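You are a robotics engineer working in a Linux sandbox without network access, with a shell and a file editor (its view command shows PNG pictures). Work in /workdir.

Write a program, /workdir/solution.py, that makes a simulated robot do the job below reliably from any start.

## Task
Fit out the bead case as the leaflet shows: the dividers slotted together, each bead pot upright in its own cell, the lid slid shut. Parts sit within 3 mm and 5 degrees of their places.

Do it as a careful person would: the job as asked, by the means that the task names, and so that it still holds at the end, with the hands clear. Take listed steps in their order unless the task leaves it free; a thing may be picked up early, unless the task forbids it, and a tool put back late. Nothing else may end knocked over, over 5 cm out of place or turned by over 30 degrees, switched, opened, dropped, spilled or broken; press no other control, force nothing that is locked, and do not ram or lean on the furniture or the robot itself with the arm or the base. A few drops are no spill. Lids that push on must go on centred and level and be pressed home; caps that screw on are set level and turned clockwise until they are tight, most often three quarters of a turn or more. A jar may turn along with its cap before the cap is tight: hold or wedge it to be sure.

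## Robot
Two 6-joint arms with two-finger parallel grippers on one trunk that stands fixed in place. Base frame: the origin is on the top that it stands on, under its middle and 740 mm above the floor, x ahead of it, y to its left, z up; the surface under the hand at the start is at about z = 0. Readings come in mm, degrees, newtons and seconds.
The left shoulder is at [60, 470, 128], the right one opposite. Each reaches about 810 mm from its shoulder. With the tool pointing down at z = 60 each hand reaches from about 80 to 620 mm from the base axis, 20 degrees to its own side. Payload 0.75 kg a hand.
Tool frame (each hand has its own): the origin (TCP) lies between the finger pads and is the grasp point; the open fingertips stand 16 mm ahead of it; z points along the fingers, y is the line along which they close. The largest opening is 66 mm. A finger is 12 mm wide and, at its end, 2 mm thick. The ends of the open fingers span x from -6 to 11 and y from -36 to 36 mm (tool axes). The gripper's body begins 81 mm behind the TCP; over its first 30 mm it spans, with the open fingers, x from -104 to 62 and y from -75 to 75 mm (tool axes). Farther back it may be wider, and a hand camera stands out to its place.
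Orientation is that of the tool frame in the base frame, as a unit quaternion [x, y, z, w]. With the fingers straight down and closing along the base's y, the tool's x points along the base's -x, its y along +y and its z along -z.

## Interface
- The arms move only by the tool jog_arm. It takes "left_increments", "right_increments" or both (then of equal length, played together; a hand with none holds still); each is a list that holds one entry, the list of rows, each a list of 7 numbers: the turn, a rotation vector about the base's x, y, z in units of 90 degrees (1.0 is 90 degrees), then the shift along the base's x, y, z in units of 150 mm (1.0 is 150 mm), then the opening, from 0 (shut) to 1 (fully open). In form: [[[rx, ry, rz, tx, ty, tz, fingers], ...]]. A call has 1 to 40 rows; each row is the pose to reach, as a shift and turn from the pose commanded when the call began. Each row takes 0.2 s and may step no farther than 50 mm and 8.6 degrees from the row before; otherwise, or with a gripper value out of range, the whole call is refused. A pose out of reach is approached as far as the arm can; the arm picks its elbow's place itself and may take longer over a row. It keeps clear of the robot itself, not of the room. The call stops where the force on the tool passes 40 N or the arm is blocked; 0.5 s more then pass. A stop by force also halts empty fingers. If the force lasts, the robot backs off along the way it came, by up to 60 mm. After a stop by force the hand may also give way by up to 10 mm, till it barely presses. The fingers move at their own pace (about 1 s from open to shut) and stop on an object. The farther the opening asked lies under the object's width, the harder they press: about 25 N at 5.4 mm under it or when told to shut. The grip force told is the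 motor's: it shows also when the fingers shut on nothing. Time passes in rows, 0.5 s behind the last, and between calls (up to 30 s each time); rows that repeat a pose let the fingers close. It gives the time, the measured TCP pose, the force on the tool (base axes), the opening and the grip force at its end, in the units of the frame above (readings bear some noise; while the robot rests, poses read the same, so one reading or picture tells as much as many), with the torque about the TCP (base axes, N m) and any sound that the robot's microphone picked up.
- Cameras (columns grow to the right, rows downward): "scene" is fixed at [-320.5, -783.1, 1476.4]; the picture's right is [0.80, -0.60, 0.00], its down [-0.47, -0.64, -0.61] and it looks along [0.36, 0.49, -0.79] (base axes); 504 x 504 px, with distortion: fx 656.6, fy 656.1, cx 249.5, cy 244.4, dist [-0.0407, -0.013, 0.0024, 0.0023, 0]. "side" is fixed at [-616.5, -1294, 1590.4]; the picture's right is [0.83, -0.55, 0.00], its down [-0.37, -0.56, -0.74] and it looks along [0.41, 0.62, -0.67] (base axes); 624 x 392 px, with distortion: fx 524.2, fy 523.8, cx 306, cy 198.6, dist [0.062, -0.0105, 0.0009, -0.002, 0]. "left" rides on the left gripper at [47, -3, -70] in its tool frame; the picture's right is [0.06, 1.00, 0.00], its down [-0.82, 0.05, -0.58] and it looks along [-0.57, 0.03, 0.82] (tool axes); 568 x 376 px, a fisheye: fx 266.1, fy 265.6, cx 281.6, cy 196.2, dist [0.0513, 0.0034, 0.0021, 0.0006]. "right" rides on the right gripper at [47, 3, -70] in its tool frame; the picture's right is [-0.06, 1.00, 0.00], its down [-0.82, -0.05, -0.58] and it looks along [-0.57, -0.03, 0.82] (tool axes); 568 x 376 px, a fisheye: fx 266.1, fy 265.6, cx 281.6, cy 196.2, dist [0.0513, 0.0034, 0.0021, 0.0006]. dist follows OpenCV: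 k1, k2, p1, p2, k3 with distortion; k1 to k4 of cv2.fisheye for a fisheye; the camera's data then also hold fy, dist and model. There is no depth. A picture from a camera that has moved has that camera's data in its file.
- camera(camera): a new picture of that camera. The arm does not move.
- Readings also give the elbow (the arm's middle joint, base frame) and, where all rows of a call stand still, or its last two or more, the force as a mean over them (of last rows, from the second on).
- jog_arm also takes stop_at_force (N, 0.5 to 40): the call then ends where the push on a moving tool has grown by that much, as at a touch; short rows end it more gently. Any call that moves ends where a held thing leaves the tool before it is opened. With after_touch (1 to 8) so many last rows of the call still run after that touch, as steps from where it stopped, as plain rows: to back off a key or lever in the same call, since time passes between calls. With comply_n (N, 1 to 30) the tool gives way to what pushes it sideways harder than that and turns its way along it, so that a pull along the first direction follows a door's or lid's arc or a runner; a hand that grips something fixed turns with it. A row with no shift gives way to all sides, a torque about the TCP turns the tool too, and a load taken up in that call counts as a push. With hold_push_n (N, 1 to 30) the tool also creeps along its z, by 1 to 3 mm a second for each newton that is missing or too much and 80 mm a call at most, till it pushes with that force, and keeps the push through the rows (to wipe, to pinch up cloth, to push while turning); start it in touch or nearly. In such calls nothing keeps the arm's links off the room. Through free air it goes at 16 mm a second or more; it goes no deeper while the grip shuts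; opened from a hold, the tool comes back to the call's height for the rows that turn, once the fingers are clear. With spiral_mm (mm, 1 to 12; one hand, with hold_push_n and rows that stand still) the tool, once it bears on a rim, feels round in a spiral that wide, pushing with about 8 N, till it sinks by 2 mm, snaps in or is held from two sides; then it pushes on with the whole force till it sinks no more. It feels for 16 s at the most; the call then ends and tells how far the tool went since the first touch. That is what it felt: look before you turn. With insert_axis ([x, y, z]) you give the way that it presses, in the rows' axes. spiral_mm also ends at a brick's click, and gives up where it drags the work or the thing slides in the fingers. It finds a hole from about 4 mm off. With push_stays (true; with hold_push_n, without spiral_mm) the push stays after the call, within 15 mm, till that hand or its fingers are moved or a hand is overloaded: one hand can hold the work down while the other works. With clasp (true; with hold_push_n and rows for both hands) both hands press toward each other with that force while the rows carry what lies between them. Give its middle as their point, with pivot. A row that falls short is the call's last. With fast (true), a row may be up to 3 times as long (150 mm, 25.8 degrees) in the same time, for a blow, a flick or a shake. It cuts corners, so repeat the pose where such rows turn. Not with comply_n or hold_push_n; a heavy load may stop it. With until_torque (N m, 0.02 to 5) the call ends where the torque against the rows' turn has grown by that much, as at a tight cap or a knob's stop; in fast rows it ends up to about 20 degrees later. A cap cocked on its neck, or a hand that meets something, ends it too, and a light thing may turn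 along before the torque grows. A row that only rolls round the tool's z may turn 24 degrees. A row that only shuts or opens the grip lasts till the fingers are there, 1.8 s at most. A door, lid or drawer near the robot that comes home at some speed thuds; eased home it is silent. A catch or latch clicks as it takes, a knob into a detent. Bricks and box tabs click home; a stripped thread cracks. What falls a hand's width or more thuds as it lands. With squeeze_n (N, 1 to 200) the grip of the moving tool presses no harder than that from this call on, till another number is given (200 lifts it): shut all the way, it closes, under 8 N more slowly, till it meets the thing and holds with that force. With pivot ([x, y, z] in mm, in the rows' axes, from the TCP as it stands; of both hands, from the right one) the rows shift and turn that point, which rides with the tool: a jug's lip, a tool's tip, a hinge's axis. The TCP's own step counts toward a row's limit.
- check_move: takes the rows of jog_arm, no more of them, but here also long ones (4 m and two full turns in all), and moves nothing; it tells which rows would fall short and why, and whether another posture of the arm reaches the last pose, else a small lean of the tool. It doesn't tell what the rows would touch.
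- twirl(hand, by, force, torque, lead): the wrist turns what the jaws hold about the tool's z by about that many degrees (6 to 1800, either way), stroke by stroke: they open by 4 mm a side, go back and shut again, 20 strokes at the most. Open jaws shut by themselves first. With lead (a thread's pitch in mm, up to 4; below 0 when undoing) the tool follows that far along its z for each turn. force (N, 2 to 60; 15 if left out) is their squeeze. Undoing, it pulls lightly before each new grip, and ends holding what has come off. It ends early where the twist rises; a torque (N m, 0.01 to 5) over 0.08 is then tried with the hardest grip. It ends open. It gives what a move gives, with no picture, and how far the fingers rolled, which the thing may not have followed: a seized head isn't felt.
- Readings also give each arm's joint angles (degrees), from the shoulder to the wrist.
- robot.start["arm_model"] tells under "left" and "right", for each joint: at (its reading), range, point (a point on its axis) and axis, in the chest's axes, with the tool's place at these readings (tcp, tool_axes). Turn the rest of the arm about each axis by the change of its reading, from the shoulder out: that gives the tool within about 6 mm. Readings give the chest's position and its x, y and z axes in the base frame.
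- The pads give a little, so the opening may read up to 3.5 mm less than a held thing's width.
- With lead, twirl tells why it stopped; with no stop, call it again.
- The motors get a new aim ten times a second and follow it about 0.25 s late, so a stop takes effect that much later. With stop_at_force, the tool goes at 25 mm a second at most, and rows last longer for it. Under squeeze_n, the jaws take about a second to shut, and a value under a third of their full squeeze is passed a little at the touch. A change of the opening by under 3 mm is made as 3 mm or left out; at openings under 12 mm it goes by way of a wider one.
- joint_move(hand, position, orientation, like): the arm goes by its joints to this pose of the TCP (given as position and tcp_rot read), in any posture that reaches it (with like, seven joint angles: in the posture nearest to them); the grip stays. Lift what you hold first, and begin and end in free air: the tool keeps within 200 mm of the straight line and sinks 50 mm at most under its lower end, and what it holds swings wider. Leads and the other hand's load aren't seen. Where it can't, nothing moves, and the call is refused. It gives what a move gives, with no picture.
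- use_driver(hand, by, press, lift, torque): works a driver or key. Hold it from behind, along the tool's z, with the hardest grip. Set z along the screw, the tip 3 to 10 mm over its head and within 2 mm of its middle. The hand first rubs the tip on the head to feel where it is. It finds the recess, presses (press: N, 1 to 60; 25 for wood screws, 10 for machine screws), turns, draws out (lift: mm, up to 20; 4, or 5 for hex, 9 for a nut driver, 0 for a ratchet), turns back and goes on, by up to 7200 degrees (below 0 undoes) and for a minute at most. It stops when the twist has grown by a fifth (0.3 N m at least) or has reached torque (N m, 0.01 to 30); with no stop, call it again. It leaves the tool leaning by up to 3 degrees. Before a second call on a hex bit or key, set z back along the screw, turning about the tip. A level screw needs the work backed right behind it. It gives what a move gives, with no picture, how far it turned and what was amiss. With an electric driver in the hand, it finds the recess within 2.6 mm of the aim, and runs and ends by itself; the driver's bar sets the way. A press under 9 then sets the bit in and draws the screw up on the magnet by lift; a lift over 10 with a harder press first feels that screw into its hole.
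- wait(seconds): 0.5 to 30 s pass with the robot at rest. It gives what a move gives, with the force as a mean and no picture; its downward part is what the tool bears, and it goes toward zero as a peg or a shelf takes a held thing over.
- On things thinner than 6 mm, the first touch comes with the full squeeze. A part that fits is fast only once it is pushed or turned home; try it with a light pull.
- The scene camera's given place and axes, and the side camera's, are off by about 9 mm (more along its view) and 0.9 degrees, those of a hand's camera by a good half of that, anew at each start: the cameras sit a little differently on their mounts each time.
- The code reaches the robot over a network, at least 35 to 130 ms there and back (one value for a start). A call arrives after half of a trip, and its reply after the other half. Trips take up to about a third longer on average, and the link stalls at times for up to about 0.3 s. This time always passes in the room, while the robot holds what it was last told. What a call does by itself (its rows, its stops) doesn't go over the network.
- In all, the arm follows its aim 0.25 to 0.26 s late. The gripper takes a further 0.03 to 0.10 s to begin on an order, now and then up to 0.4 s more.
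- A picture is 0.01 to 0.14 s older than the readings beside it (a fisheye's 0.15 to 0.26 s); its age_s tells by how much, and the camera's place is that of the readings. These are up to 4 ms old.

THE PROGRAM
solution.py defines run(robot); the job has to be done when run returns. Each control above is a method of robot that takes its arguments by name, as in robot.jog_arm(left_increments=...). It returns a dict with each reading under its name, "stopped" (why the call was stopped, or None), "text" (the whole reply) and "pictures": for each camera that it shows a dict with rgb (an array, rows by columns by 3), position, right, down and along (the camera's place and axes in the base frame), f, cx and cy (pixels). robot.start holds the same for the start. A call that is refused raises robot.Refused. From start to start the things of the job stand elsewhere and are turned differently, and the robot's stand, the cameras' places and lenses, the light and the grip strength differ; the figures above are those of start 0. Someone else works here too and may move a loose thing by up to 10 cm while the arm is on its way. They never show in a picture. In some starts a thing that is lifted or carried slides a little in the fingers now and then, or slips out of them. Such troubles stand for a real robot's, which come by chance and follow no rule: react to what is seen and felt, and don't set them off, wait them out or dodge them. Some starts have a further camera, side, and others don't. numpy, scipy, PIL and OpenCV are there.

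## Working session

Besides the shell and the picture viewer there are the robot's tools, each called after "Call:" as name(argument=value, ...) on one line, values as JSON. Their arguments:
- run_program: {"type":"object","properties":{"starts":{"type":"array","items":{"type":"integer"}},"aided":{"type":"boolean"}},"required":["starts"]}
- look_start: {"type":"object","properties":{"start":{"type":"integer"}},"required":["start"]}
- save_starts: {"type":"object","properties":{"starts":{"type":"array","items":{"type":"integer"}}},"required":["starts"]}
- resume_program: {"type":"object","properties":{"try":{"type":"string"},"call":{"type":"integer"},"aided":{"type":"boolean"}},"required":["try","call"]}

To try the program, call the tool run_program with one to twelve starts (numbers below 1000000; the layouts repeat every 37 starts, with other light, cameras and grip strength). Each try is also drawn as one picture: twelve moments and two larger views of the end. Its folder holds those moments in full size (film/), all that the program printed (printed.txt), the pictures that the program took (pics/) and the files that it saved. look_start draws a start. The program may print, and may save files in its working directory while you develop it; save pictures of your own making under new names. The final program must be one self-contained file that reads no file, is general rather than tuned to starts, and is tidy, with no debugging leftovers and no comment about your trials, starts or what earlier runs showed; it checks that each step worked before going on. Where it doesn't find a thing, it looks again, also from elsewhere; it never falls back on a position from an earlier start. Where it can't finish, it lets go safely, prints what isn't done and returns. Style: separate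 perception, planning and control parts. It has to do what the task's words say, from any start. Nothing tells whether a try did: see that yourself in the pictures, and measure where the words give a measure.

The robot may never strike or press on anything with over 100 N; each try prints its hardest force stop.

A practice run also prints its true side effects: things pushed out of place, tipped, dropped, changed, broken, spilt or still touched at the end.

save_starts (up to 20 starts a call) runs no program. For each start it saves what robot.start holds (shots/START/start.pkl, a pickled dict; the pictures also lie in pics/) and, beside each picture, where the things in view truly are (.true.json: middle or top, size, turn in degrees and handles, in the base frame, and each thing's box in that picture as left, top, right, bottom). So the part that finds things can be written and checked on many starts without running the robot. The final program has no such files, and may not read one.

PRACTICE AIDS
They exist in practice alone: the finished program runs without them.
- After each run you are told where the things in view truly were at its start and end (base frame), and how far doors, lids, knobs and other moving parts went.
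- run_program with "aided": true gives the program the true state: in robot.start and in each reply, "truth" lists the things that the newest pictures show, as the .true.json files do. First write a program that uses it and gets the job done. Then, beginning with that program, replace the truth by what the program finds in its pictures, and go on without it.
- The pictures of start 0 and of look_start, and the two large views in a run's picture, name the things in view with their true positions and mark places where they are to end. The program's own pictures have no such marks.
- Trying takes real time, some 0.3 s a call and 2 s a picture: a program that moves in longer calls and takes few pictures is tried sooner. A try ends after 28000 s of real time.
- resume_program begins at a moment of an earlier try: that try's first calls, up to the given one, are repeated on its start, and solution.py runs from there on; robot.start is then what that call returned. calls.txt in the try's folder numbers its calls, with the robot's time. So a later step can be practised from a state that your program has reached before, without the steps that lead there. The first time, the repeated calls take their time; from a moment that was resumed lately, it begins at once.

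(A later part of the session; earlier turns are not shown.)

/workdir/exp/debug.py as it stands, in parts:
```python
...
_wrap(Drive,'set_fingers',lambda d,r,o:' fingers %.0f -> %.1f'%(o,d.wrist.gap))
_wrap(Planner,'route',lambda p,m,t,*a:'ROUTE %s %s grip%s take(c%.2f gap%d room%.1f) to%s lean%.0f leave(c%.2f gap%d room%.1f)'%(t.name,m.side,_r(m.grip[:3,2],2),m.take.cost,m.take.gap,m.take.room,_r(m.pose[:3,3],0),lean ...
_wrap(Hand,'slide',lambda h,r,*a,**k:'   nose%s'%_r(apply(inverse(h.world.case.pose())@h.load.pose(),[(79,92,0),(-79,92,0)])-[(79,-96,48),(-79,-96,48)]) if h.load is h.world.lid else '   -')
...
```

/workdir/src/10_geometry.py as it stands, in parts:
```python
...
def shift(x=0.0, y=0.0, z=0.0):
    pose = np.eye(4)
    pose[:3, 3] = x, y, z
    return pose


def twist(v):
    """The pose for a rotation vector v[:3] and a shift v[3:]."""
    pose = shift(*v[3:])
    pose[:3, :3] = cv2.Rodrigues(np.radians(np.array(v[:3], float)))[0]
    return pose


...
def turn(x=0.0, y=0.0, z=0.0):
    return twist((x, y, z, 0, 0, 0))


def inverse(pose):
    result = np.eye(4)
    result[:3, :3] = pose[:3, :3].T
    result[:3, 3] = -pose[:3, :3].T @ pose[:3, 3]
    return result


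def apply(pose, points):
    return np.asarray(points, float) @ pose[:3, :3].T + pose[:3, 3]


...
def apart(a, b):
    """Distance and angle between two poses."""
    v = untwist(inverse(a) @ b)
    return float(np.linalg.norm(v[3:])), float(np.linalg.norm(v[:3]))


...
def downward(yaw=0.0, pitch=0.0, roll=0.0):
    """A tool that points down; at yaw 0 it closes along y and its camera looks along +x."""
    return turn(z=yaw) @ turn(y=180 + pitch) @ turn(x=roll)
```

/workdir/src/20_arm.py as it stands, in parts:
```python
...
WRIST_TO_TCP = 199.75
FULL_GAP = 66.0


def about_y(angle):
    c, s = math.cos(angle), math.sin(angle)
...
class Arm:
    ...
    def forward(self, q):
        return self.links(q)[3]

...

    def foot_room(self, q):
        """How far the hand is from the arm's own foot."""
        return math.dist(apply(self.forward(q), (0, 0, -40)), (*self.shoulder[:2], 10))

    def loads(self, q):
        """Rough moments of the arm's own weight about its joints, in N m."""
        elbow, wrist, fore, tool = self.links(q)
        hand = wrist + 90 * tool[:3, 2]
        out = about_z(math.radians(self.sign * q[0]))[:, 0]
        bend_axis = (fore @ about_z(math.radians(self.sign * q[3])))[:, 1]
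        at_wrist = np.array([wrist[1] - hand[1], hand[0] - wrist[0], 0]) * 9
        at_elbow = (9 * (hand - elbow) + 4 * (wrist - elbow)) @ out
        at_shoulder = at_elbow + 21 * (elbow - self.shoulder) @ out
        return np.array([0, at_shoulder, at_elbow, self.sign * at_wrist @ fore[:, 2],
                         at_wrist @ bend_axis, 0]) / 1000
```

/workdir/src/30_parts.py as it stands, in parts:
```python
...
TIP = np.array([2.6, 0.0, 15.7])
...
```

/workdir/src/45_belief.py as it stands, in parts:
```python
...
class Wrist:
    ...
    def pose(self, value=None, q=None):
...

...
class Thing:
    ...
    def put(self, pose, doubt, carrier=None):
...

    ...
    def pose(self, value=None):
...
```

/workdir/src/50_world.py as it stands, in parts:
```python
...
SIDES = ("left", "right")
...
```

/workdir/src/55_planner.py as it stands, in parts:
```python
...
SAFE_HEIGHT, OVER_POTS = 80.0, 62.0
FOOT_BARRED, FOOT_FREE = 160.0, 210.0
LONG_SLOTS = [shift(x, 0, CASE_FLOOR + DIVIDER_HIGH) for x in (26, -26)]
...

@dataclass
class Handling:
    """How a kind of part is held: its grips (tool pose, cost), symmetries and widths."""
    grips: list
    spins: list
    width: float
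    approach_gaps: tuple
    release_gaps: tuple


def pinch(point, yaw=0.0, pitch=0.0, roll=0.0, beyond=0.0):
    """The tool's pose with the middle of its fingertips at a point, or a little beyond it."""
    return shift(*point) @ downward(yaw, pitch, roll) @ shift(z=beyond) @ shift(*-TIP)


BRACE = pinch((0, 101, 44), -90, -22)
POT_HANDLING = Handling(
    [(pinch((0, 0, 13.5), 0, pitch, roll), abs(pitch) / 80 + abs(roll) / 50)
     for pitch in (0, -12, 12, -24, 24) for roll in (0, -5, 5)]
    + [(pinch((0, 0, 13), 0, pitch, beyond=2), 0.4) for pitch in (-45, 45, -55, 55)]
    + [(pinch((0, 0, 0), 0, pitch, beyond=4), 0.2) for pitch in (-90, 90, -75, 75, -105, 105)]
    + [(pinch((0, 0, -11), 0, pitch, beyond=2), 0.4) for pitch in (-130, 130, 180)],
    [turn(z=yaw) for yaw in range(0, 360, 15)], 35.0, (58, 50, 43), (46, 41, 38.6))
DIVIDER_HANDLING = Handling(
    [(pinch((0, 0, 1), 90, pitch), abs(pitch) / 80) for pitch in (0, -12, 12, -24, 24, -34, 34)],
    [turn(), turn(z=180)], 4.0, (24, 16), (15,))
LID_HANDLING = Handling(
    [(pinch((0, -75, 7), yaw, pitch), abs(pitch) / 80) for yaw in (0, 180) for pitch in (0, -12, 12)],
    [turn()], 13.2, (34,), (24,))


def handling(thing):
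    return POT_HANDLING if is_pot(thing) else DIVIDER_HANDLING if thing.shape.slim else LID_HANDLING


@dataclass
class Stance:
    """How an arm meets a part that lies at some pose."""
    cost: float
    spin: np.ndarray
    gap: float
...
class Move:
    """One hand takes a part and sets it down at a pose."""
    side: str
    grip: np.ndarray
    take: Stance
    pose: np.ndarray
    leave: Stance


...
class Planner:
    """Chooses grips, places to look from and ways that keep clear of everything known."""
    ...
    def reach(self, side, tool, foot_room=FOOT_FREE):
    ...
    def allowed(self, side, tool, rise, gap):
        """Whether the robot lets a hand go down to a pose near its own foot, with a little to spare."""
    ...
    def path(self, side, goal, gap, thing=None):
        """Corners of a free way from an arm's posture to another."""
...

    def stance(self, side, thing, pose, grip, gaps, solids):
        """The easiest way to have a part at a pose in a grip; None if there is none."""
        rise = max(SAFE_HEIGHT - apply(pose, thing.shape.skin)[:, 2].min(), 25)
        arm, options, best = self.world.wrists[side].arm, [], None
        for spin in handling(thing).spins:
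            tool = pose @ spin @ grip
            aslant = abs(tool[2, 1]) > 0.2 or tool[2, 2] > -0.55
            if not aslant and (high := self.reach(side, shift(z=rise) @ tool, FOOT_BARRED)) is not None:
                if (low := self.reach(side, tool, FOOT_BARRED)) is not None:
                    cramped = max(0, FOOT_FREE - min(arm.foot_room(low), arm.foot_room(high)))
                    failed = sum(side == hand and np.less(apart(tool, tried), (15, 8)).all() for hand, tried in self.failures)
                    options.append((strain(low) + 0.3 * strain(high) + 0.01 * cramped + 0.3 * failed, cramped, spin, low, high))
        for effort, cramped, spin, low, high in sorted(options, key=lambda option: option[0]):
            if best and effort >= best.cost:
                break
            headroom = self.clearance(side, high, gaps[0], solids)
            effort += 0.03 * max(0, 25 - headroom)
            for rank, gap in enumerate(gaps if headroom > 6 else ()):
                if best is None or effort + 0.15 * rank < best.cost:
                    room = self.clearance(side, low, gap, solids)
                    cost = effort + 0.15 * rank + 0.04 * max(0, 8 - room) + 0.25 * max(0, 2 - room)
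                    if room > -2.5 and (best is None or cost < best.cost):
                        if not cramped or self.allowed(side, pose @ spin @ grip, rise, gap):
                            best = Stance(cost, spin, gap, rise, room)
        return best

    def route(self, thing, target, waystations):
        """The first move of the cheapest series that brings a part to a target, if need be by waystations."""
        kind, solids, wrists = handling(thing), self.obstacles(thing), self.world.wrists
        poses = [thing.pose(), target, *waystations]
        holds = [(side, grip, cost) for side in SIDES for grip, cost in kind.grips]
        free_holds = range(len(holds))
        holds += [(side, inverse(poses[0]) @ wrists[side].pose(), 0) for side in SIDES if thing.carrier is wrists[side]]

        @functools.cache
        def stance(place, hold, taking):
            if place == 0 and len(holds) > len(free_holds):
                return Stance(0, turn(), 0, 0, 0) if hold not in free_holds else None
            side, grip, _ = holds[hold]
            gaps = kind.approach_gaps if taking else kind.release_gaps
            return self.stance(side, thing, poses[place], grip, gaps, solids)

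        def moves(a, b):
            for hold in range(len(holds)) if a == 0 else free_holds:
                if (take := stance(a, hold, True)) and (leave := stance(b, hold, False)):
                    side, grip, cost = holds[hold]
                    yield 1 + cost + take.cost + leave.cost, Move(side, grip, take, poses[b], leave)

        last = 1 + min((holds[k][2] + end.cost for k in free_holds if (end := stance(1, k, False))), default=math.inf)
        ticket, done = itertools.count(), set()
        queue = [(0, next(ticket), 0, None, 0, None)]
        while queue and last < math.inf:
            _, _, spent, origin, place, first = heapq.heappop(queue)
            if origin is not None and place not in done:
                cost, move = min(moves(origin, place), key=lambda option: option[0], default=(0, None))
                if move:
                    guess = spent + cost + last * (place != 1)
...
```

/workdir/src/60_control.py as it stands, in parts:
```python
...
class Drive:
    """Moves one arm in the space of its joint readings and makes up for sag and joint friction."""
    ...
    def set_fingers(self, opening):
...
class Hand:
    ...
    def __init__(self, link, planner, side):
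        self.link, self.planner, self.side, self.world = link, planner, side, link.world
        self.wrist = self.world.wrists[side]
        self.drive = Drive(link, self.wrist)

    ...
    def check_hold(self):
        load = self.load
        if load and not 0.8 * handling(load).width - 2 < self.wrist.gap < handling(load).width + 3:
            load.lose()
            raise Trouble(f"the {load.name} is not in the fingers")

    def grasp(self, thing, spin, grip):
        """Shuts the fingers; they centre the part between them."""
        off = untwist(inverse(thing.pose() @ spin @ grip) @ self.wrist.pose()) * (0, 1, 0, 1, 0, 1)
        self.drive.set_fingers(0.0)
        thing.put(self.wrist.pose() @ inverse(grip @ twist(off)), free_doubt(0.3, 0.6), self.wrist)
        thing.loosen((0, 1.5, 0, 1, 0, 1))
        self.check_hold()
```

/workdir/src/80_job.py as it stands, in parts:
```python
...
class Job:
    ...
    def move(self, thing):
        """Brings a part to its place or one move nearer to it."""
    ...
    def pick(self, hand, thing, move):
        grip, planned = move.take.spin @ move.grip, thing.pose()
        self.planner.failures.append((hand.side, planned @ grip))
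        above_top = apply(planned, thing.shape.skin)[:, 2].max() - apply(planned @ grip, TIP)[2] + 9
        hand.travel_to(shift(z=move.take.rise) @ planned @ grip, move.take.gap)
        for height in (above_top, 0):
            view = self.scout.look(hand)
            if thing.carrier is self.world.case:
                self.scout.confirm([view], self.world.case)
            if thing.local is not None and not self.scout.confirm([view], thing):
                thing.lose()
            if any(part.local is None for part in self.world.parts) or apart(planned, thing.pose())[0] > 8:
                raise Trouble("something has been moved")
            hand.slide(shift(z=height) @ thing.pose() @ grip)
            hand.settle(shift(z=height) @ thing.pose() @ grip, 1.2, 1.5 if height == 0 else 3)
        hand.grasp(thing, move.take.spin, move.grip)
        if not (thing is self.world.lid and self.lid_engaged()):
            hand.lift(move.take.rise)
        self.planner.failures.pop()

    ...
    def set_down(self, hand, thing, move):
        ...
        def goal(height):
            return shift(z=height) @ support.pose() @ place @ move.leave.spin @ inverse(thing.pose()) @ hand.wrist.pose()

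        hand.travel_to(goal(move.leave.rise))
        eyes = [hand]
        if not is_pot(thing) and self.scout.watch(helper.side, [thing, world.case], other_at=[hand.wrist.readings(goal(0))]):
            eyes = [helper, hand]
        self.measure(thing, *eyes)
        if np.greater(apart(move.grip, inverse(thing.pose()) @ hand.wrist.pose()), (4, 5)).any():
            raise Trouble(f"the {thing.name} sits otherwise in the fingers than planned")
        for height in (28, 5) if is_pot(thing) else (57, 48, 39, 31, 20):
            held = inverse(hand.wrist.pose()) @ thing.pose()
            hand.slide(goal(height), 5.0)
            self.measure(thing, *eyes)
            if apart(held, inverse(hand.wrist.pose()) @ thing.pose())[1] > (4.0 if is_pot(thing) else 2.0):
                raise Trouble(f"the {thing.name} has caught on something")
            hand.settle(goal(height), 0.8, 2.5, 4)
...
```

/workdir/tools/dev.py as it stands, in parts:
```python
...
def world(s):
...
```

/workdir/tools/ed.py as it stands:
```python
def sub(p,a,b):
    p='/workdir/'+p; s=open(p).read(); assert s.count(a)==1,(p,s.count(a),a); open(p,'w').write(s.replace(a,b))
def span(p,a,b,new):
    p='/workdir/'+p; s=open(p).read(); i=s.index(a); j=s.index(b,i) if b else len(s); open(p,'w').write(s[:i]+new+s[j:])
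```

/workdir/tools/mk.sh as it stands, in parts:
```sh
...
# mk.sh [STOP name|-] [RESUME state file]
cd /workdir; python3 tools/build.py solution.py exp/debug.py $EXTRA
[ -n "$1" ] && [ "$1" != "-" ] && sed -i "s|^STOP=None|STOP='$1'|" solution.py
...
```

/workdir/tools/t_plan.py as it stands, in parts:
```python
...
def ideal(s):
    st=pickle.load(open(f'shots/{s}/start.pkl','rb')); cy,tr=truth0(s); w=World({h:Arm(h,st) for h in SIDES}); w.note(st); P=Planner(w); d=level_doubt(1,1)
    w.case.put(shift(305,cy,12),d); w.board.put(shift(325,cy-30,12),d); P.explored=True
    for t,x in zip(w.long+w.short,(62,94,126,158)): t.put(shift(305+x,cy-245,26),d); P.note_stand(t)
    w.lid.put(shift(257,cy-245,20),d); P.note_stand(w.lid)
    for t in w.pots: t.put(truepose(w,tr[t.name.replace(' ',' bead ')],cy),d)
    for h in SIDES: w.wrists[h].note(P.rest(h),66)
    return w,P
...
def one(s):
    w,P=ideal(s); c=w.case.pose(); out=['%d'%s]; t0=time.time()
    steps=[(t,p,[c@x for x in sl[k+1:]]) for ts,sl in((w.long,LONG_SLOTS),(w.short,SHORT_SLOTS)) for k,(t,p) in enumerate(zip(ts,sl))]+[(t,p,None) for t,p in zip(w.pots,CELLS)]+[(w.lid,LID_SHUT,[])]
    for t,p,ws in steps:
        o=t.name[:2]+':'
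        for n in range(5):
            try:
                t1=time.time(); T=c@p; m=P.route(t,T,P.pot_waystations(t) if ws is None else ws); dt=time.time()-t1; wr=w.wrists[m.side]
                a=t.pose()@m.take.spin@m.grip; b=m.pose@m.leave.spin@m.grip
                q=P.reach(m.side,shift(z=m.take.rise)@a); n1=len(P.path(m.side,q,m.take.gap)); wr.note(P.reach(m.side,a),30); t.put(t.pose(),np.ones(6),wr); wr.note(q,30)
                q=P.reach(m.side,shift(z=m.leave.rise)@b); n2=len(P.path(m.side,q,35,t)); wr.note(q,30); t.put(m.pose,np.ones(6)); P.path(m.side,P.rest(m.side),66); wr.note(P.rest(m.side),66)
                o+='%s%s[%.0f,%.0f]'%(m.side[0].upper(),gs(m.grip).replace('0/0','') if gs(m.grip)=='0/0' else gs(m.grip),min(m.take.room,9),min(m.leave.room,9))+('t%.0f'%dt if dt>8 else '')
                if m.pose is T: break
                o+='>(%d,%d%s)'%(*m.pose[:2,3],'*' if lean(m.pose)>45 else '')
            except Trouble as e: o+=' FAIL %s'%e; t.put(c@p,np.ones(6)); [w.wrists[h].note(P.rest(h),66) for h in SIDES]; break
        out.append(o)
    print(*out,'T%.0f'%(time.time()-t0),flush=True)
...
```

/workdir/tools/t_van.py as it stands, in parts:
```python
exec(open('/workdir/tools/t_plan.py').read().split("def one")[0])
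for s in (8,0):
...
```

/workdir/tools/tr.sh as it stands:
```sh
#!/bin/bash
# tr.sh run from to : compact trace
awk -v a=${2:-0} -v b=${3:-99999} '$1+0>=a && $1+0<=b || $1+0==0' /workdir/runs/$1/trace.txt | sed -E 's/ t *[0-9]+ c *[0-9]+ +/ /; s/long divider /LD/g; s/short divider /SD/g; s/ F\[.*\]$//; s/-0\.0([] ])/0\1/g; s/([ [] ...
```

```bash
cd /workdir && for r in 022_start3 022_start16; do n=$(grep "left the tool" runs/$r/trace.txt | head -1 | awk '{print $1}'); echo $r $n; tools/tr.sh $r $((n-12)) $((n+22)); done; grep -h "left the tool" runs/022*/calls.txt | head
```

```text
022_start3 404
392 see case None l- [0 -19.1 29.5 -0.3] TRUE[305 -10 41] yaw0
392 see blue pot 0.62 l0.62,l0.61 [109.6 345.6 18.6] ax[28.3 49.8] TRUE[110 347 18] yaw240 tilt90
393 travel l at[456 395 109] q[7 5 108 9 57 -35] gap66.1
394 adopt blue pot 0.53 2 [110.9 345.4 17.9] ax[27.4 50.3]
394 cap 1.2
395 travel l at[378 351 124] q[39 -10 129 -45 50 69] gap66.1
396 adopt blue pot 0.51 2 [110.3 346.8 17.9] ax[26.4 50.8]
396 cap 2.7
396 ROUTE blue pot left grip[0.71 0.00 -0.71] take(c0.12 gap58 room13.2) to[304 -72 37] lean0 leave(c0.55 gap41 room2.0)
397 travel l at[427 357 106] q[0 21 95 33 89 53] gap58.1
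398 see blue pot 0.44 l0.44,l0.47 [110.3 346.8 16.8] ax[27.4 50.3] TRUE[110 347 18] yaw240 tilt90
399 slide l to[428 355 66] miss[0.9 -1.7] gap58.1
400 see blue pot 0.38 l0.38,l0.40 [110.0 346.9 16.9] ax[28.0 50.0] TRUE[110 347 18] yaw240 tilt90
401 slide l to[428 355 38] miss[1.4 0.7] gap58.1
402 slide l to[428 355 38] miss[0.8 -0.8] gap58.1
403 fingers 0 -> 34.6
404 STOPPED stopped in row 8 (left hand): the held thing left the tool; the commanded pose is now the measured one
405 PRINT Trying the blue pot again: the blue pot is not in the fingers
406 fingers 14 -> 14.1
408 travel l at[330 427 280] q[8 -16 97 0 99 8] gap66.1
410 travel r at[338 -3 137] q[56 48 31 10 104 -139] gap66.1
411 see red pot 0.52 r0.52,r0.53 [51.6 58.5 25.0] ax[0 0] TRUE[52 59 25] yaw190 tilt0
411 see orange pot 0.54 r0.42,r0.54 [53.5 0.6 25.3] ax[0 0] TRUE[53 0 25] yaw-29 tilt0
411 see yellow pot 0.46 r0.46,r0.49 [52.4 -60.9 25.1] ax[0 0] TRUE[53 -61 25] yaw158 tilt0
411 see green pot 0.52 r0.52,r0.55 [-0.3 59.4 24.6] ax[0 0] TRUE[0 60 25] yaw66 tilt0
411 see teal pot 0.68 r0.59,r0.68 [0.9 0.2 25.3] ax[0 0] TRUE[0 0 25] yaw125 tilt0
413 travel r at[328 -437 279] q[8 -16 97 0 99 8] gap66.1
414 travel l at[413 326 191] q[18 -0 98 6 75 133] gap66.1
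417 travel l at[459 287 187] q[39 21 75 -33 95 -33] gap66.1
418 adopt blue pot 0.79 30 [108.5 352.7 19.5] ax[0 0.1]
418 ROUTE blue pot left grip[0.21 0.00 -0.98] take(c0.01 gap58 room32.4) to[304 -72 37] lean0 leave(c0.21 gap46 room4.6)
419 travel l at[415 341 129] q[21 -1 111 -2 59 -10] gap58.1
420 see blue pot 0.78 l0.78 [108.7 353.0 19.6] ax[0.1 0.1] TRUE[109 354 20] yaw254 tilt0
421 slide l to[414 341 77] miss[1.0 -1.0] gap58.1
422 see blue pot 0.64 l0.64,l0.64 [108.7 353.1 19.7] ax[0.1 0.1] TRUE[109 354 20] yaw254 tilt0
423 slide l to[414 341 62] miss[0.9 0.4] gap58.1
424 fingers 0 -> 34.6
425 slide l to[415 340 130] miss[0.8 -0.1] gap34.6
426 travel l at[304 -72 131] q[66 47 37 -2 86 -9] gap34.6
  File "solution.py", line 2195, in run
    job._start=robot.start; job.run()
                            ~~~~~~~^^
  File "solution.py", line 2071, in run
    self.fit(thing)
    ~~~~~~~~^^^^^^^
  File "solution.py", line 2187, in fit
    return _fit(job,thing,*a,**k)
  File "solution.py", line 1874, in fit
    self.move(thing)
    ~~~~~~~~~^^^^^^^
  File "solution.py", line 1888, in move
    move = self.plan(thing)
  File "solution.py", line 1859, in plan
    waystations += [self.planner.stands[thing][0]] * (thing.shape.slim and thing.carrier is not None)
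                   ~~~~~~~~~~~~~~~~~~~~~~~~~~~~~~~~^~~~~~~~~~~~~~~~~~~~~~~~~~~~~~~~~~~~~~~~~~~~~~~~~~
TypeError: can't multiply sequence by non-int of type 'numpy.bool'

022_start16 610
598 travel l at[450 166 183] q[29 16 82 23 69 139] gap65.7
599 adopt red pot 0.39 27 [52.4 60.4 25.0] ax[0 -0.1]
599 ROUTE red pot left grip[-0.41 0.09 -0.91] take(c0.62 gap43 room3.1) to[360 151 37] lean0 leave(c0.35 gap46 room2.3)
601 travel l at[354 146 126] q[60 18 89 -28 76 -72] gap42.8
602 see red pot 0.84 l0.84 [51.9 59.7 24.7] ax[0 -0.1] TRUE[52 60 25] yaw179 tilt0
603 slide l to[353 145 79] miss[2.2 0.4] gap42.8
604 slide l to[353 145 79] miss[1.8 -0.7] gap42.8
605 slide l to[353 145 79] miss[0.6 -0.4] gap42.8
606 see red pot 0.62 l0.62,l0.62 [51.9 59.8 24.7] ax[0 -0.1] TRUE[52 60 25] yaw179 tilt0
607 slide l to[353 145 64] miss[1.2 -0.5] gap42.8
608 slide l to[353 145 64] miss[0.7 0.3] gap42.8
609 fingers 0 -> 34.9
610 STOPPED stopped in row 7 (left hand): the held thing left the tool; the commanded pose is now the measured one
611 PRINT Trying the red pot again: the red pot is not in the fingers
612 fingers 14 -> 14.1
615 travel l at[323 45 141] q[58 38 50 -0 101 144] gap65.9
616 see orange pot 0.62 l0.53,l0.62 [51.8 0 25.6] ax[0 -0.1] TRUE[52 0 25] yaw109 tilt0
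616 see yellow pot 0.63 l0.63,l0.66 [52.0 -60.0 25.0] ax[0.1 0] TRUE[52 -60 25] yaw246 tilt0
616 see green pot 0.74 l0.74 [-0.3 59.2 24.8] ax[0.1 0] TRUE[0 59 25] yaw178 tilt0
616 see teal pot 0.67 l0.67,l0.66 [-0.8 -0.4 25.0] ax[-0.1 0] TRUE[-1 0 25] yaw25 tilt0
616 see blue pot 0.72 l0.72,l0.71 [0.5 -61.1 24.8] ax[0 -0.1] TRUE[0 -62 25] yaw146 tilt0
616 see purple pot 0.67 l0.67,l0.66 [-51.7 59.5 25.1] ax[0 0.1] TRUE[-52 60 25] yaw58 tilt0
616 see pink pot 0.28 l0.28,l0.31 [-52.9 0.5 25.5] ax[0 0] TRUE[-54 0 25] yaw-56 tilt0
616 see white pot 0.59 l0.47,l0.59 [-50.5 -59.7 25.2] ax[0 0.0] TRUE[-52 -60 25] yaw88 tilt0
617 travel l at[279 80 191] q[51 29 61 22 107 21] gap65.9
619 travel l at[410 153 168] q[45 29 60 -7 99 -8] gap65.9
621 travel l at[185 139 195] q[64 16 80 9 110 10] gap65.9
622 adopt red pot 0.63 30 [50.0 61.2 25.2] ax[-0.1 -0.2]
622 adopt pink pot 0.64 27 [-53.1 0 24.9] ax[-0.1 -0.2]
622 ROUTE red pot left grip[-0.41 -0.09 -0.91] take(c0.65 gap43 room2.5) to[360 150 37] lean0 leave(c0.36 gap46 room2.2)
623 travel l at[352 148 125] q[60 20 87 -28 81 -86] gap43.0
624 see red pot 0.81 l0.81 [49.6 61.2 25.1] ax[-0.1 -0.2] TRUE[50 62 25] yaw177 tilt0
625 slide l to[351 146 79] miss[1.1 1.3] gap43.0
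626 see red pot 0.70 l0.70,l0.70 [49.7 61.2 25.2] ax[-0.1 -0.2] TRUE[50 62 25] yaw177 tilt0
627 slide l to[351 146 64] miss[2.1 0.8] gap43.0
628 slide l to[351 146 64] miss[1.6 0] gap43.0
629 slide l to[351 146 64] miss[0.5 -0.8] gap43.0
630 fingers 0 -> 34.4
631 slide l to[352 146 126] miss[1.3 -0.8] gap34.4
632 travel l at[351 147 125] q[60 20 86 -27 81 -86] gap34.4
  File "solution.py", line 2195, in run
    job._start=robot.start; job.run()
                            ~~~~~~~^^
  File "solution.py", line 2071, in run
    self.fit(thing)
    ~~~~~~~~^^^^^^^
  File "solution.py", line 2187, in fit
    return _fit(job,thing,*a,**k)
  File "solution.py", line 1874, in fit
    self.move(thing)
    ~~~~~~~~~^^^^^^^
  File "solution.py", line 1888, in move
    move = self.plan(thing)
  File "solution.py", line 1859, in plan
    waystations += [self.planner.stands[thing][0]] * (thing.shape.slim and thing.carrier is not None)
                   ~~~~~~~~~~~~~~~~~~~~~~~~~~~~~~~~^~~~~~~~~~~~~~~~~~~~~~~~~~~~~~~~~~~~~~~~~~~~~~~~~~
TypeError: can't multiply sequence by non-int of type 'numpy.bool'
```

```bash
cd /workdir && for r in runs/022_*; do echo $r $(grep -c PRINT $r/trace.txt); grep PRINT $r/trace.txt | sed -E 's/ t *[0-9]+ c *[0-9]+ +PRINT//' | cut -c1-130 | uniq -f1 | head -12; done
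```

```text
runs/022_start0 11
324 Trying the short divider 2 again: the short divider 2 sits otherwise in the fingers than planned
324 Trying the short divider 2 again: the case does not show
324 Giving up: the short divider 2 cannot be brought to its place
330 Not done: short divider 2, red pot, orange pot, yellow pot, green pot, teal pot, blue pot, purple pot, pink pot, white pot, li
runs/022_start13 12
176 Trying the short divider 1 again: the short divider 1 does not show in the fingers
213 Trying the short divider 2 again: the short divider 2 does not show in the fingers
329 Trying the green pot again: the green pot does not show in the fingers
410 Trying the blue pot again: the case does not show where it was
411 Trying the blue pot again: the case does not show
469 Trying the pink pot again: the pink pot has caught on something
runs/022_start16 2
183 Trying the short divider 1 again: the short divider 1 does not show in the fingers
611 Trying the red pot again: the red pot is not in the fingers
runs/022_start2 7
132 Trying the long divider 2 again: the long divider 2 has caught on something
133 Trying the long divider 2 again: the case does not show
runs/022_start25 14
250 Trying the short divider 2 again: the short divider 2 sits otherwise in the fingers than planned
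307 Trying the red pot again: the red pot has caught on something
461 Trying the blue pot again: no hand can bring the blue pot to its place
583 Giving up: the blue pot cannot be brought to its place
584 Not done: yellow pot, blue pot, purple pot, pink pot, white pot, lid
runs/022_start27 11
189 Trying the short divider 1 again: the right arm has no free way
198 Trying the short divider 1 again: something has been moved
246 Trying the short divider 1 again: the short divider 1 is not in the fingers
417 Trying the short divider 1 again: not found: short divider 1
430 Trying the short divider 1 again: the short divider 1 is not in the fingers
516 Trying the short divider 1 again: not found: short divider 1
516 Giving up: the short divider 1 cannot be brought to its place
517 Not done: short divider 1, short divider 2, red pot, orange pot, yellow pot, green pot, teal pot, blue pot, purple pot, pink p
runs/022_start3 1
405 Trying the blue pot again: the blue pot is not in the fingers
runs/022_start34 12
294 Trying the orange pot again: no hand can bring the orange pot to its place
645 Giving up: the orange pot cannot be brought to its place
646 Not done: red pot, orange pot, yellow pot, green pot, teal pot, blue pot, purple pot, pink pot, white pot, lid
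runs/022_start4 12
288 Trying the yellow pot again: something has been moved
304 Trying the yellow pot again: no hand can bring the yellow pot to its place
366 Giving up: the yellow pot cannot be brought to its place
367 Not done: orange pot, yellow pot, green pot, teal pot, blue pot, purple pot, pink pot, white pot, lid
runs/022_start9 12
270 Trying the orange pot again: no hand can bring the orange pot to its place
385 Giving up: the orange pot cannot be brought to its place
386 Not done: orange pot, yellow pot, green pot, teal pot, blue pot, purple pot, pink pot, white pot, lid
```

```bash
cd /workdir && export OMP_NUM_THREADS=1 && cp -r src /tmp/src_ctx6 && python3 - <<'E'
import sys; sys.path.insert(0,'tools')
from ed import *
# guard model
span('src/20_arm.py','    def foot_room','    def loads','''    def foot_room(self, q):
        """About how far the hand is from where the robot would stop it before the arm's own foot."""
        points = apply(self.forward(q), FINGER_BALLS[:, :3]) - (*self.shoulder[:2], FOOT_HEIGHT)
        beyond = np.maximum([np.hypot(*points[:, :2].T) - FOOT_RADIUS, points[:, 2]], 0)
        return (np.hypot(*beyond) - FINGER_BALLS[:, 3]).min()

''')
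sub('src/20_arm.py','FULL_GAP = 66.0\n','''FULL_GAP = 66.0
FOOT_RADIUS, FOOT_HEIGHT = 82.0, 77.0
FINGER_BALLS = np.array([(1, 28, -9, 49), (1, -28, -9, 49), (-3, 37, -65, 67), (-3, -37, -65, 67)], float)
''')
P='src/55_planner.py'
sub(P,'FOOT_BARRED, FOOT_FREE = 160.0, 210.0','FOOT_BARRED, FOOT_FREE = 0.0, 35.0')
span(P,'@dataclass\nclass Handling','def handling','''@dataclass
class Grip:
    """The tool's pose on a part, what it costs, and the part's width between the fingers."""
    pose: np.ndarray
    cost: float
    width: float


@dataclass
class Handling:
    """How a kind of part is held: its grips, its symmetries, and the fingers' play around it."""
    grips: list
    spins: list
    approach_plays: tuple
    release_plays: tuple


def pinch(point, yaw=0.0, pitch=0.0, roll=0.0, beyond=0.0):
    """The tool's pose with the middle of its fingertips at a point, or a little beyond it."""
    return shift(*point) @ downward(yaw, pitch, roll) @ shift(z=beyond) @ shift(*-TIP)


BRACE = pinch((0, 101, 44), -90, -22)
POT_HANDLING = Handling(
    [Grip(pinch((0, 0, 13.5), 0, pitch, roll), abs(pitch) / 80 + abs(roll) / 50, 35)
     for pitch in (0, -12, 12, -24, 24) for roll in (0, -5, 5)]
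    + [Grip(pinch((0, 0, 13), 0, pitch, beyond=2), 0.4, 35) for pitch in (-45, 45, -55, 55)]
    + [Grip(pinch((0, 0, 0), 0, pitch, beyond=4), 0.2, 35) for pitch in (-90, 90, -75, 75, -105, 105)]
    + [Grip(pinch((0, 0, -11), 0, pitch, beyond=2), 0.4, 35) for pitch in (-130, 130, 180)]
    + [Grip(pinch((0, 0, 0), roll=roll, beyond=beyond), 0.4 - beyond / 20, 39.2) for roll in (-90, 90) for beyond in (2, -6)],
    [turn(z=yaw) for yaw in range(0, 360, 15)], (23, 15, 8), (11, 6, 3.6))
DIVIDER_HANDLING = Handling(
    [Grip(pinch((0, 0, 1), 90, pitch), abs(pitch) / 80, 4) for pitch in (0, -12, 12, -24, 24, -34, 34)],
    [turn(), turn(z=180)], (20, 12), (11,))
LID_HANDLING = Handling(
    [Grip(pinch((0, -75, 7), yaw, pitch), abs(pitch) / 80, 13.2) for yaw in (0, 180) for pitch in (0, -12, 12)],
    [turn()], (21,), (11,))


''')
sub(P,'    grip: np.ndarray\n    take','    grip: Grip\n    take')
sub(P,'def stance(self, side, thing, pose, grip, gaps, solids):','def stance(self, side, thing, pose, grip, plays, solids):')
sub(P,'arm, options, best = self.world.wrists[side].arm, [], None','arm, gaps, options, best = self.world.wrists[side].arm, np.add(plays, grip.width), [], None')
sub(P,'tool = pose @ spin @ grip\n','tool = pose @ spin @ grip.pose\n')
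sub(P,'self.allowed(side, pose @ spin @ grip, rise, gap)','self.allowed(side, pose @ spin @ grip.pose, rise, gap)')
sub(P,'0.01 * cramped','0.015 * cramped')
sub(P,'holds = [(side, grip, cost) for side in SIDES for grip, cost in kind.grips]','holds = list(itertools.product(SIDES, kind.grips))')
sub(P,'''holds += [(side, inverse(poses[0]) @ wrists[side].pose(), 0) for side in SIDES if thing.carrier is wrists[side]]''',
 '''holds += [(side, Grip(inverse(poses[0]) @ wrist.pose(), 0, wrist.gap + 0.5))
                  for side, wrist in wrists.items() if thing.carrier is wrist]''')
sub(P,'''            side, grip, _ = holds[hold]
            gaps = kind.approach_gaps if taking else kind.release_gaps
            return self.stance(side, thing, poses[place], grip, gaps, solids)''','''            side, grip = holds[hold]
            return self.stance(side, thing, poses[place], grip, kind.approach_plays if taking else kind.release_plays, solids)''')
sub(P,'''                    side, grip, cost = holds[hold]
                    yield 1 + cost + take.cost''','''                    side, grip = holds[hold]
                    yield 1 + grip.cost + take.cost''')
sub(P,'holds[k][2] + end.cost','holds[k][1].cost + end.cost')
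C='src/60_control.py'
sub(C,'self.drive = Drive(link, self.wrist)','self.drive, self.width = Drive(link, self.wrist), 0.0')
sub(C,'0.8 * handling(load).width - 2 < self.wrist.gap < handling(load).width + 3','0.8 * self.width - 2 < self.wrist.gap < self.width + 3')
sub(C,'''inverse(thing.pose() @ spin @ grip) @ self.wrist.pose()) * (0, 1, 0, 1, 0, 1)
        self.drive.set_fingers(0.0)
        thing.put(self.wrist.pose() @ inverse(grip @ twist(off))''','''inverse(thing.pose() @ spin @ grip.pose) @ self.wrist.pose()) * (0, 1, 0, 1, 0, 1)
        self.drive.set_fingers(0.0)
        self.width = grip.width
        thing.put(self.wrist.pose() @ inverse(grip.pose @ twist(off))''')
J='src/80_job.py'
sub(J,'grip, planned = move.take.spin @ move.grip, thing.pose()','grip, planned = move.take.spin @ move.grip.pose, thing.pose()')
sub(J,'apart(move.grip, inverse','apart(move.grip.pose, inverse')
sub('exp/debug.py','m.grip[:3,2]','m.grip.pose[:3,2]')
E
grep -n "slim" src/*.py
```

```text
src/30_parts.py:51:        self.slim = bool(high[0] - low[0] < 10)
src/50_world.py:103:        poses, apart_by = [], np.clip(np.ptp(inside, axis=0)[:2] * 0.7, 22, 60) * (0.6 if thing.shape.slim else 1, 1)
src/50_world.py:273:        if Solids(self.placed(thing)).gap(apply(thing.pose(), thing.shape.inside)) < (4 if thing.shape.slim else 1):
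src/55_planner.py:57:    return POT_HANDLING if is_pot(thing) else DIVIDER_HANDLING if thing.shape.slim else LID_HANDLING
src/80_job.py:28:        if thing.shape.slim and abs(relation[1, 3]) < 5:
src/80_job.py:47:            waystations += [self.planner.stands[thing][0]] * (thing.shape.slim and thing.carrier is not None)
```

```bash
cd /workdir && export OMP_NUM_THREADS=1 && python3 - <<'E'
import sys; sys.path.insert(0,'tools')
from ed import *
T='tools/t_plan.py'
sub(T,'P=Planner(w);','P=Planner(w,lambda side,qs,gap: min(w.wrists[side].arm.foot_room(q) for q in qs)>3);')
s=open(T).read().replace('m.grip','m.grip.pose').replace("P.reach(m.side,shift(z=m.take.rise)@a)","P.reach(m.side,shift(z=m.take.rise)@a,0)").replace("P.reach(m.side,a)","P.reach(m.side,a,0)").replace("P.reach(m.side,shift(z=m.leave.rise)@b)","P.reach(m.side,shift(z=m.leave.rise)@b,0)")
open(T,'w').write(s)
E
time python3 tools/t_plan.py 9 23 25 34 36 8 27 18 2 3
```

```text
23 lo:R-12/0[6,9] lo:R[7,9] sh:R24/0[5,4] sh:R[7,9] re:L12/-5[9,2] or:L[9,7] ye:L-12/0[9,2]t8 gr:L[9,6] te:L[9,7] bl:L0/90[7,9]t17>(370,295*)L-45/0[8,2] pu:L24/5[9,2]t13 pi:L[9,6] wh:L0/-5[9,3]t10 li:R[7,7] T97
9 lo:R[7,9] lo:R[7,9] sh:R[7,9] sh:R[7,9] re:R-24/5[9,3] or:L0/90[9,9]t11>(235,185*)L-45/0[5,3] ye:L24/0[9,2]t10 gr:R0/90[9,9]t24>(130,80*)L-45/0[9,2]t12 te:L[9,7] bl:L-12/0[9,4] pu:L12/5[9,2]t12 pi:L[9,6]t14 wh:L0/-5[9,3]t14 li:R[7,7] T133
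25 lo:R[7,9] lo:R[7,9] sh:R[7,9] sh:R[7,9] re:L12/-5[9,2]t14 or:L[9,7] ye:L-24/0[9,2]t8 gr:L[9,6]t10 te:L[9,7]t11 bl:L0/90[9,9]t20>(280,185*)L-45/0[6,2] pu:L12/5[9,2]t12 pi:L[9,6]t14 wh:L0/-5[9,3]t17 li:R[7,7] T129
34 lo:R-12/0[6,9] lo:R[7,9] sh:R24/0[5,4] sh:R[7,9] re:L12/-5[9,2]t13 or:L0/90[9,9]t11>(190,220*)L-45/0[9,4] ye:L-12/0[9,2]t11 gr:L[9,6]t14 te:L45/0[9,2]t8 bl:L[9,6]t8 pu:L24/5[7,2]t10 pi:L[9,6]t13 wh:L-105/0[9,9]t28>(445,355*)L-55/0[9,9]t12>(385,235)L0/-5[9,3]t14 li:R[7,7] T161
36 lo:R[7,9] lo:R[7,9] sh:R[7,9] sh:R[7,9] re:L12/-5[9,2]t10 or:L0/90[9,9]t19>(100,140*)L-45/0[9,3] ye:L-24/0[9,2]t9 gr:L[9,6]t9 te:L[9,7]t11 bl:L0/-90[9,9]t17>(430,320*)L-45/0[6,2] pu:L12/5[9,2]t13 pi:L[9,6]t9 wh:L0/-5[9,3]t8 li:R[7,7] T127
8 lo:R[7,9] lo:R[7,9] sh:R[7,9] sh:R[7,9] re:L12/-5[9,2]t10 or:L-45/0[9,3] ye:L-24/0[9,2]t11 gr:L130/0[9,9]t13>(415,245*)L-45/0[5,2] te:L[9,7] bl:L-12/0[9,4] pu:L24/-5[9,2]t13 pi:L[9,6]t10 wh:L0/-5[9,3]t11 li:R[7,7] T103
27 lo:R-24/0[5,9] lo:R-12/0[6,9] sh:R12/0[6,9]>(305,60)L[9,9] sh:R12/0[6,9] re:L12/-5[9,2] or:L[9,7] ye:L0/-5[9,3]t9 gr:L[9,6]t9 te:L45/0[9,3] bl:L105/0[9,9]t18>(445,360*)L-45/0[9,2] pu:L24/5[9,2]t9 pi:L[9,6]t8 wh:L0/-5[9,3]t12 li:R[7,7] T101
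18 lo:R-24/0[5,9] lo:R-12/0[6,9] sh:R12/0[6,9]>(305,60)L[9,9] sh:R12/0[6,9] re:L12/-5[9,2]t9 or:L[9,7] ye:L0/-5[9,3]t10 gr:L[9,6] te:L45/0[9,3] bl:L[9,6]t9 pu:L24/5[9,2] pi:L[9,6] wh:L0/-5[9,3]t12 li:R[7,7] T83
2 lo:R[7,9] lo:R[7,9] sh:R[7,9] sh:R[7,9] re:L24/5[9,2]t11 or:L[9,7] ye:L-24/0[9,2] gr:L0/-90[9,9]t13>(340,260*)L-45/0[6,2] te:L45/0[9,2] bl:L-12/0[9,4]t10 pu:L12/5[9,2]t12 pi:L[9,6]t13 wh:L0/-5[9,3]t20 li:R[7,7] T114
Still running in the background as job /tmp/bash_jobs.1000/e124df110b1a (pid 6608).
```

```bash
cd /workdir && export OMP_NUM_THREADS=1 && tools/tr.sh 022_start13 318 345 | grep -v " slide "; tools/tr.sh 022_start13 458 472 | grep -v " slide "; tools/tr.sh 022_start25 240 252| grep -v " slide "; tools/tr.sh 022_start25 296 312| grep -v " slide "; tools/tr.sh 022_start0 312 324 | grep -v " slide " | head -12;  tools/tr.sh 022_start27 180 190 | grep -v " slide "
```

```text
318 see green pot 0.51 l0.51,l0.51 [-23.8 195.2 17.0] ax[57.3 -1.5] TRUE[-24 194 18] yaw-1 tilt90
322 see green pot 0.53 l0.53,l0.53 [-23.7 195.0 16.8] ax[57.3 -1.4] TRUE[-24 194 18] yaw-1 tilt90
324 fingers 0 -> 34.3
326 travel l at[305 48 125] q[73 53 37 -37 119 119] gap34.3
327 see green pot 0.46 l0.46,l0.46,l0.47 [1.4 61.7 85.5] ax[-0.2 -0.2] TRUE[1 59 86] yaw71 tilt2
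329 see case 0.62 l0.62,l0.63 [0 -19.4 30.2 -0.1] TRUE[305 -9 41] yaw0
329 see green pot 0.38 l0.38,l0.37,l0.39 [-0.2 59.8 52.5] ax[0.4 0.3] TRUE[-1 57 53] yaw71 tilt3
329 PRINT Trying the green pot again: the green pot does not show in the fingers
331 travel r at[402 -122 106] q[36 45 50 25 108 37] gap65.6
332 see red pot 0.69 r0.69,r0.69 [52.6 59.8 25.0] ax[0.1 0] TRUE[53 60 25] yaw14 tilt0
332 see orange pot 0.65 r0.65,r0.67 [53.5 -0.9 25.0] ax[0.1 0] TRUE[54 -1 25] yaw131 tilt0
332 see yellow pot 0.65 r0.65,r0.69 [52.1 -60.5 24.9] ax[0 0.1] TRUE[53 -61 25] yaw-60 tilt0
332 ROUTE green pot left grip[0.70 0.01 -0.71] take(c0.00 gap0 room0.0) to[308 53 37] lean0 leave(c0.50 gap46 room3.2)
333 travel r at[337 -429 280] q[8 -16 96 0 99 8] gap65.6
334 travel l at[304 45 126] q[73 53 36 -36 119 118] gap34.3
335 see green pot 0.46 l0.46,l0.45,l0.46 [0.1 59.5 86.7] ax[0.2 0.2] TRUE[-1 57 87] yaw71 tilt2
337 see case 0.63 l0.63,l0.63 [0.1 -19.4 30.0 -0.1] TRUE[305 -9 41] yaw0
337 see green pot 0.41 l0.41,l0.42,l0.41 [-1.0 60.1 53.5] ax[0.3 0.1] TRUE[-2 57 54] yaw71 tilt2
340 see case 0.54 l0.54,l0.59,l0.59 [0.1 -19.4 30.0 -0.1] TRUE[305 -9 41] yaw0
340 see green pot 0.56 l0.05,l0.56,l0.51 [-1.8 58.1 25.4] ax[0.9 -0.1] TRUE[-2 57 26] yaw72 tilt2
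343 see case 0.54 l0.54,l0.59,l0.59 [0.1 -19.4 30.0 -0.1] TRUE[305 -9 41] yaw0
343 see green pot 0.56 l0.56,l0.48,l0.49 [0 59.7 25.2] ax[0 0.1] TRUE[0 59 25] yaw72 tilt2
344 fingers 46 -> 46.2
  File "solution.py", line 2195, in run
    job._start=robot.start; job.run()
                            ~~~~~~~^^
  File "solution.py", line 2071, in run
    self.fit(thing)
    ~~~~~~~~^^^^^^^
  File "solution.py", line 2187, in fit
    return _fit(job,thing,*a,**k)
  File "solution.py", line 1874, in fit
    self.move(thing)
    ~~~~~~~~~^^^^^^^
  File "solution.py", line 1888, in move
    move = self.plan(thing)
  File "solution.py", line 1859, in plan
    waystations += [self.planner.stands[thing][0]] * (thing.shape.slim and thing.carrier is not None)
                   ~~~~~~~~~~~~~~~~~~~~~~~~~~~~~~~~^~~~~~~~~~~~~~~~~~~~~~~~~~~~~~~~~~~~~~~~~~~~~~~~~~
TypeError: can't multiply sequence by non-int of type 'numpy.bool'

458 travel r at[335 -429 280] q[8 -16 97 -0 99 8] gap65.5
459 travel l at[393 289 129] q[29 6 101 -0 72 -6] gap58.0
460 see pink pot 0.79 l0.79 [83.9 297.6 18.9] ax[-0.1 0.2] TRUE[84 297 20] yaw232 tilt0
462 see pink pot 0.66 l0.66,l0.66 [83.9 297.6 19.0] ax[0 0.2] TRUE[84 297 20] yaw232 tilt0
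464 fingers 0 -> 34.3
466 travel l at[257 -9 131] q[68 35 58 -0 87 64] gap34.3
467 see pink pot 0.62 l0.62,l0.61 [-53.9 -1.8 88.7] ax[-2.4 0.3] TRUE[-54 -2 89] yaw262 tilt0
469 see pink pot 0.57 l0.46,l0.57,l0.60 [-55.4 -1.3 54.6] ax[4.3 0.3] TRUE[-54 -2 54] yaw261 tilt3
469 PRINT Trying the pink pot again: the pink pot has caught on something
471 travel r at[430 -95 116] q[34 32 71 33 77 -62] gap65.5
472 see red pot 0.79 r0.79 [52.6 59.8 25.0] ax[0 0] TRUE[54 60 25] yaw14 tilt0
472 see orange pot 0.79 r0.79 [53.6 -0.9 25.0] ax[0.1 0] TRUE[55 -1 25] yaw131 tilt0
472 see yellow pot 0.71 r0.71,r0.73 [52.3 -60.4 25.0] ax[0 0] TRUE[53 -61 25] yaw-60 tilt0
472 see green pot None r- [-0.7 58.5 25.1] ax[0 0] TRUE[0 59 25] yaw72 tilt0
472 see teal pot 0.64 r0.64,r0.64 [0.1 -1.2 25.0] ax[0.1 0] TRUE[1 -1 25] yaw179 tilt0
472 see blue pot 0.66 r0.66,r0.66 [0.2 -60.7 24.9] ax[0 0] TRUE[1 -61 25] yaw79 tilt0
472 see purple pot 0.77 r0.67,r0.77 [-50.3 59.3 25.2] ax[0 0] TRUE[-51 60 25] yaw-68 tilt0
472 ROUTE pink pot left grip[0.03 0.00 -1.00] take(c0.00 gap0 room0.0) to[256 -7 37] lean0 leave(c0.14 gap46 room5.4)
  File "solution.py", line 2195, in run
    job._start=robot.start; job.run()
                            ~~~~~~~^^
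  File "solution.py", line 2071, in run
    self.fit(thing)
    ~~~~~~~~^^^^^^^
  File "solution.py", line 2187, in fit
    return _fit(job,thing,*a,**k)
  File "solution.py", line 1874, in fit
    self.move(thing)
    ~~~~~~~~~^^^^^^^
  File "solution.py", line 1888, in move
    move = self.plan(thing)
  File "solution.py", line 1859, in plan
    waystations += [self.planner.stands[thing][0]] * (thing.shape.slim and thing.carrier is not None)
                   ~~~~~~~~~~~~~~~~~~~~~~~~~~~~~~~~^~~~~~~~~~~~~~~~~~~~~~~~~~~~~~~~~~~~~~~~~~~~~~~~~~
TypeError: can't multiply sequence by non-int of type 'numpy.bool'

241 see SD2 0.36 r0.36,r0.36 [-2.0 -29.7 14.6] rot[-0.5 0.1 -0.2] TRUE[1 -29 19] yaw270 tilt0
244 fingers 0 -> 3.2
246 travel r at[309 -39 111] q[61 30 69 -2 81 62] gap3.2
247 travel l at[292 121 230] q[49 2 90 18 74 -110] gap65.9
250 see SD2 0.46 l0.46,r0.46,l0.46,r0.46,l0.47,r0.46 [2.2 -30.0 87.5] rot[0.4 0 -0.1] TRUE[2 -30 89] yaw270 tilt1
250 PRINT Trying the SD2 again: the SD2 sits otherwise in the fingers than planned
252 travel l at[245 103 135] q[78 0 115 -40 48 90] gap65.9
298 see red pot 0.84 l0.84 [-33.3 141.1 20.4] ax[0 -0.1] TRUE[-32 142 20] yaw-53 tilt0
300 fingers 0 -> 34.9
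302 travel l at[354 49 128] q[60 37 54 -13 93 -91] gap34.9
303 see red pot 0.57 l0.57,l0.58,l0.63 [52.2 61.2 88.5] ax[0.3 0.1] TRUE[52 62 88] yaw232 tilt0
305 see red pot 0.65 l0.65,l0.65 [52.6 59.8 51.7] ax[0.1 0.1] TRUE[53 60 51] yaw232 tilt0
307 see red pot 0.54 l0.44,l0.54,l0.56 [54.0 61.1 30.9] ax[-4.4 -2.8] TRUE[53 61 30] yaw232 tilt0
307 PRINT Trying the red pot again: the red pot has caught on something
309 travel r at[323 -158 125] q[34 17 96 35 81 -141] gap65.9
310 ROUTE red pot left grip[-0.12 -0.09 -0.99] take(c0.00 gap0 room0.0) to[359 52 37] lean0 leave(c0.63 gap38 room2.0)
311 travel r at[331 -429 279] q[8 -16 97 0 99 8] gap65.9
312 travel l at[356 48 126] q[59 38 53 -8 93 -93] gap34.9
312 see SD2 0.48 l0.48,l0.47 [-4.3 -29.8 14.0] rot[0.5 -0.6 -0.1] TRUE[0 -30 19] yaw90 tilt0
316 see SD2 0.44 l0.44,l0.44 [-4.4 -29.9 14.0] rot[0.4 -0.6 -0.1] TRUE[0 -30 19] yaw90 tilt0
318 fingers 0 -> 3.2
320 travel l at[312 67 112] q[59 26 76 -2 77 55] gap3.2
321 travel r at[188 -71 146] q[80 -4 118 -29 38 106] gap65.8
324 see SD2 0.44 r0.37,l0.52,r0.44,l0.53,r0.43,l0.52 [5.2 -30.0 86.2] rot[-1.2 -0.3 0] TRUE[6 -30 88] yaw90 tilt0
324 PRINT Trying the SD2 again: the SD2 sits otherwise in the fingers than planned
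324 PRINT Trying the SD2 again: the case does not show
324 PRINT Trying the SD2 again: the case does not show
324 PRINT Trying the SD2 again: the case does not show
324 PRINT Trying the SD2 again: the case does not show
324 PRINT Trying the SD2 again: the case does not show
181 see SD1 0.31 l0.34,r0.26,l0.34,r0.28,l0.34,r0.26 [-0.5 -30.5 40.7] rot[0.1 0 -0.1] TRUE[-1 -30 41] yaw90 tilt0
185 see SD1 0.34 l0.40,r0.30,l0.45,r0.32,l0.45,r0.33 [-0.2 -29.8 19.0] rot[0.3 -0.1 0] TRUE[0 -29 19] yaw90 tilt0
186 fingers 15 -> 14.8
189 see SD1 0.30 l0.27,r0.33,l0.29,r0.19 [-0.8 -29.9 18.6] rot[-0.1 0.3 0.1] TRUE[0 -29 19] yaw90 tilt0
189 ROUTE SD1 left grip[0.00 0.00 -1.00] take(c0.04 gap24 room14.1) to[309 122 31] lean0 leave(c0.04 gap15 room13.6)
189 PRINT Trying the SD1 again: the right arm has no free way
```

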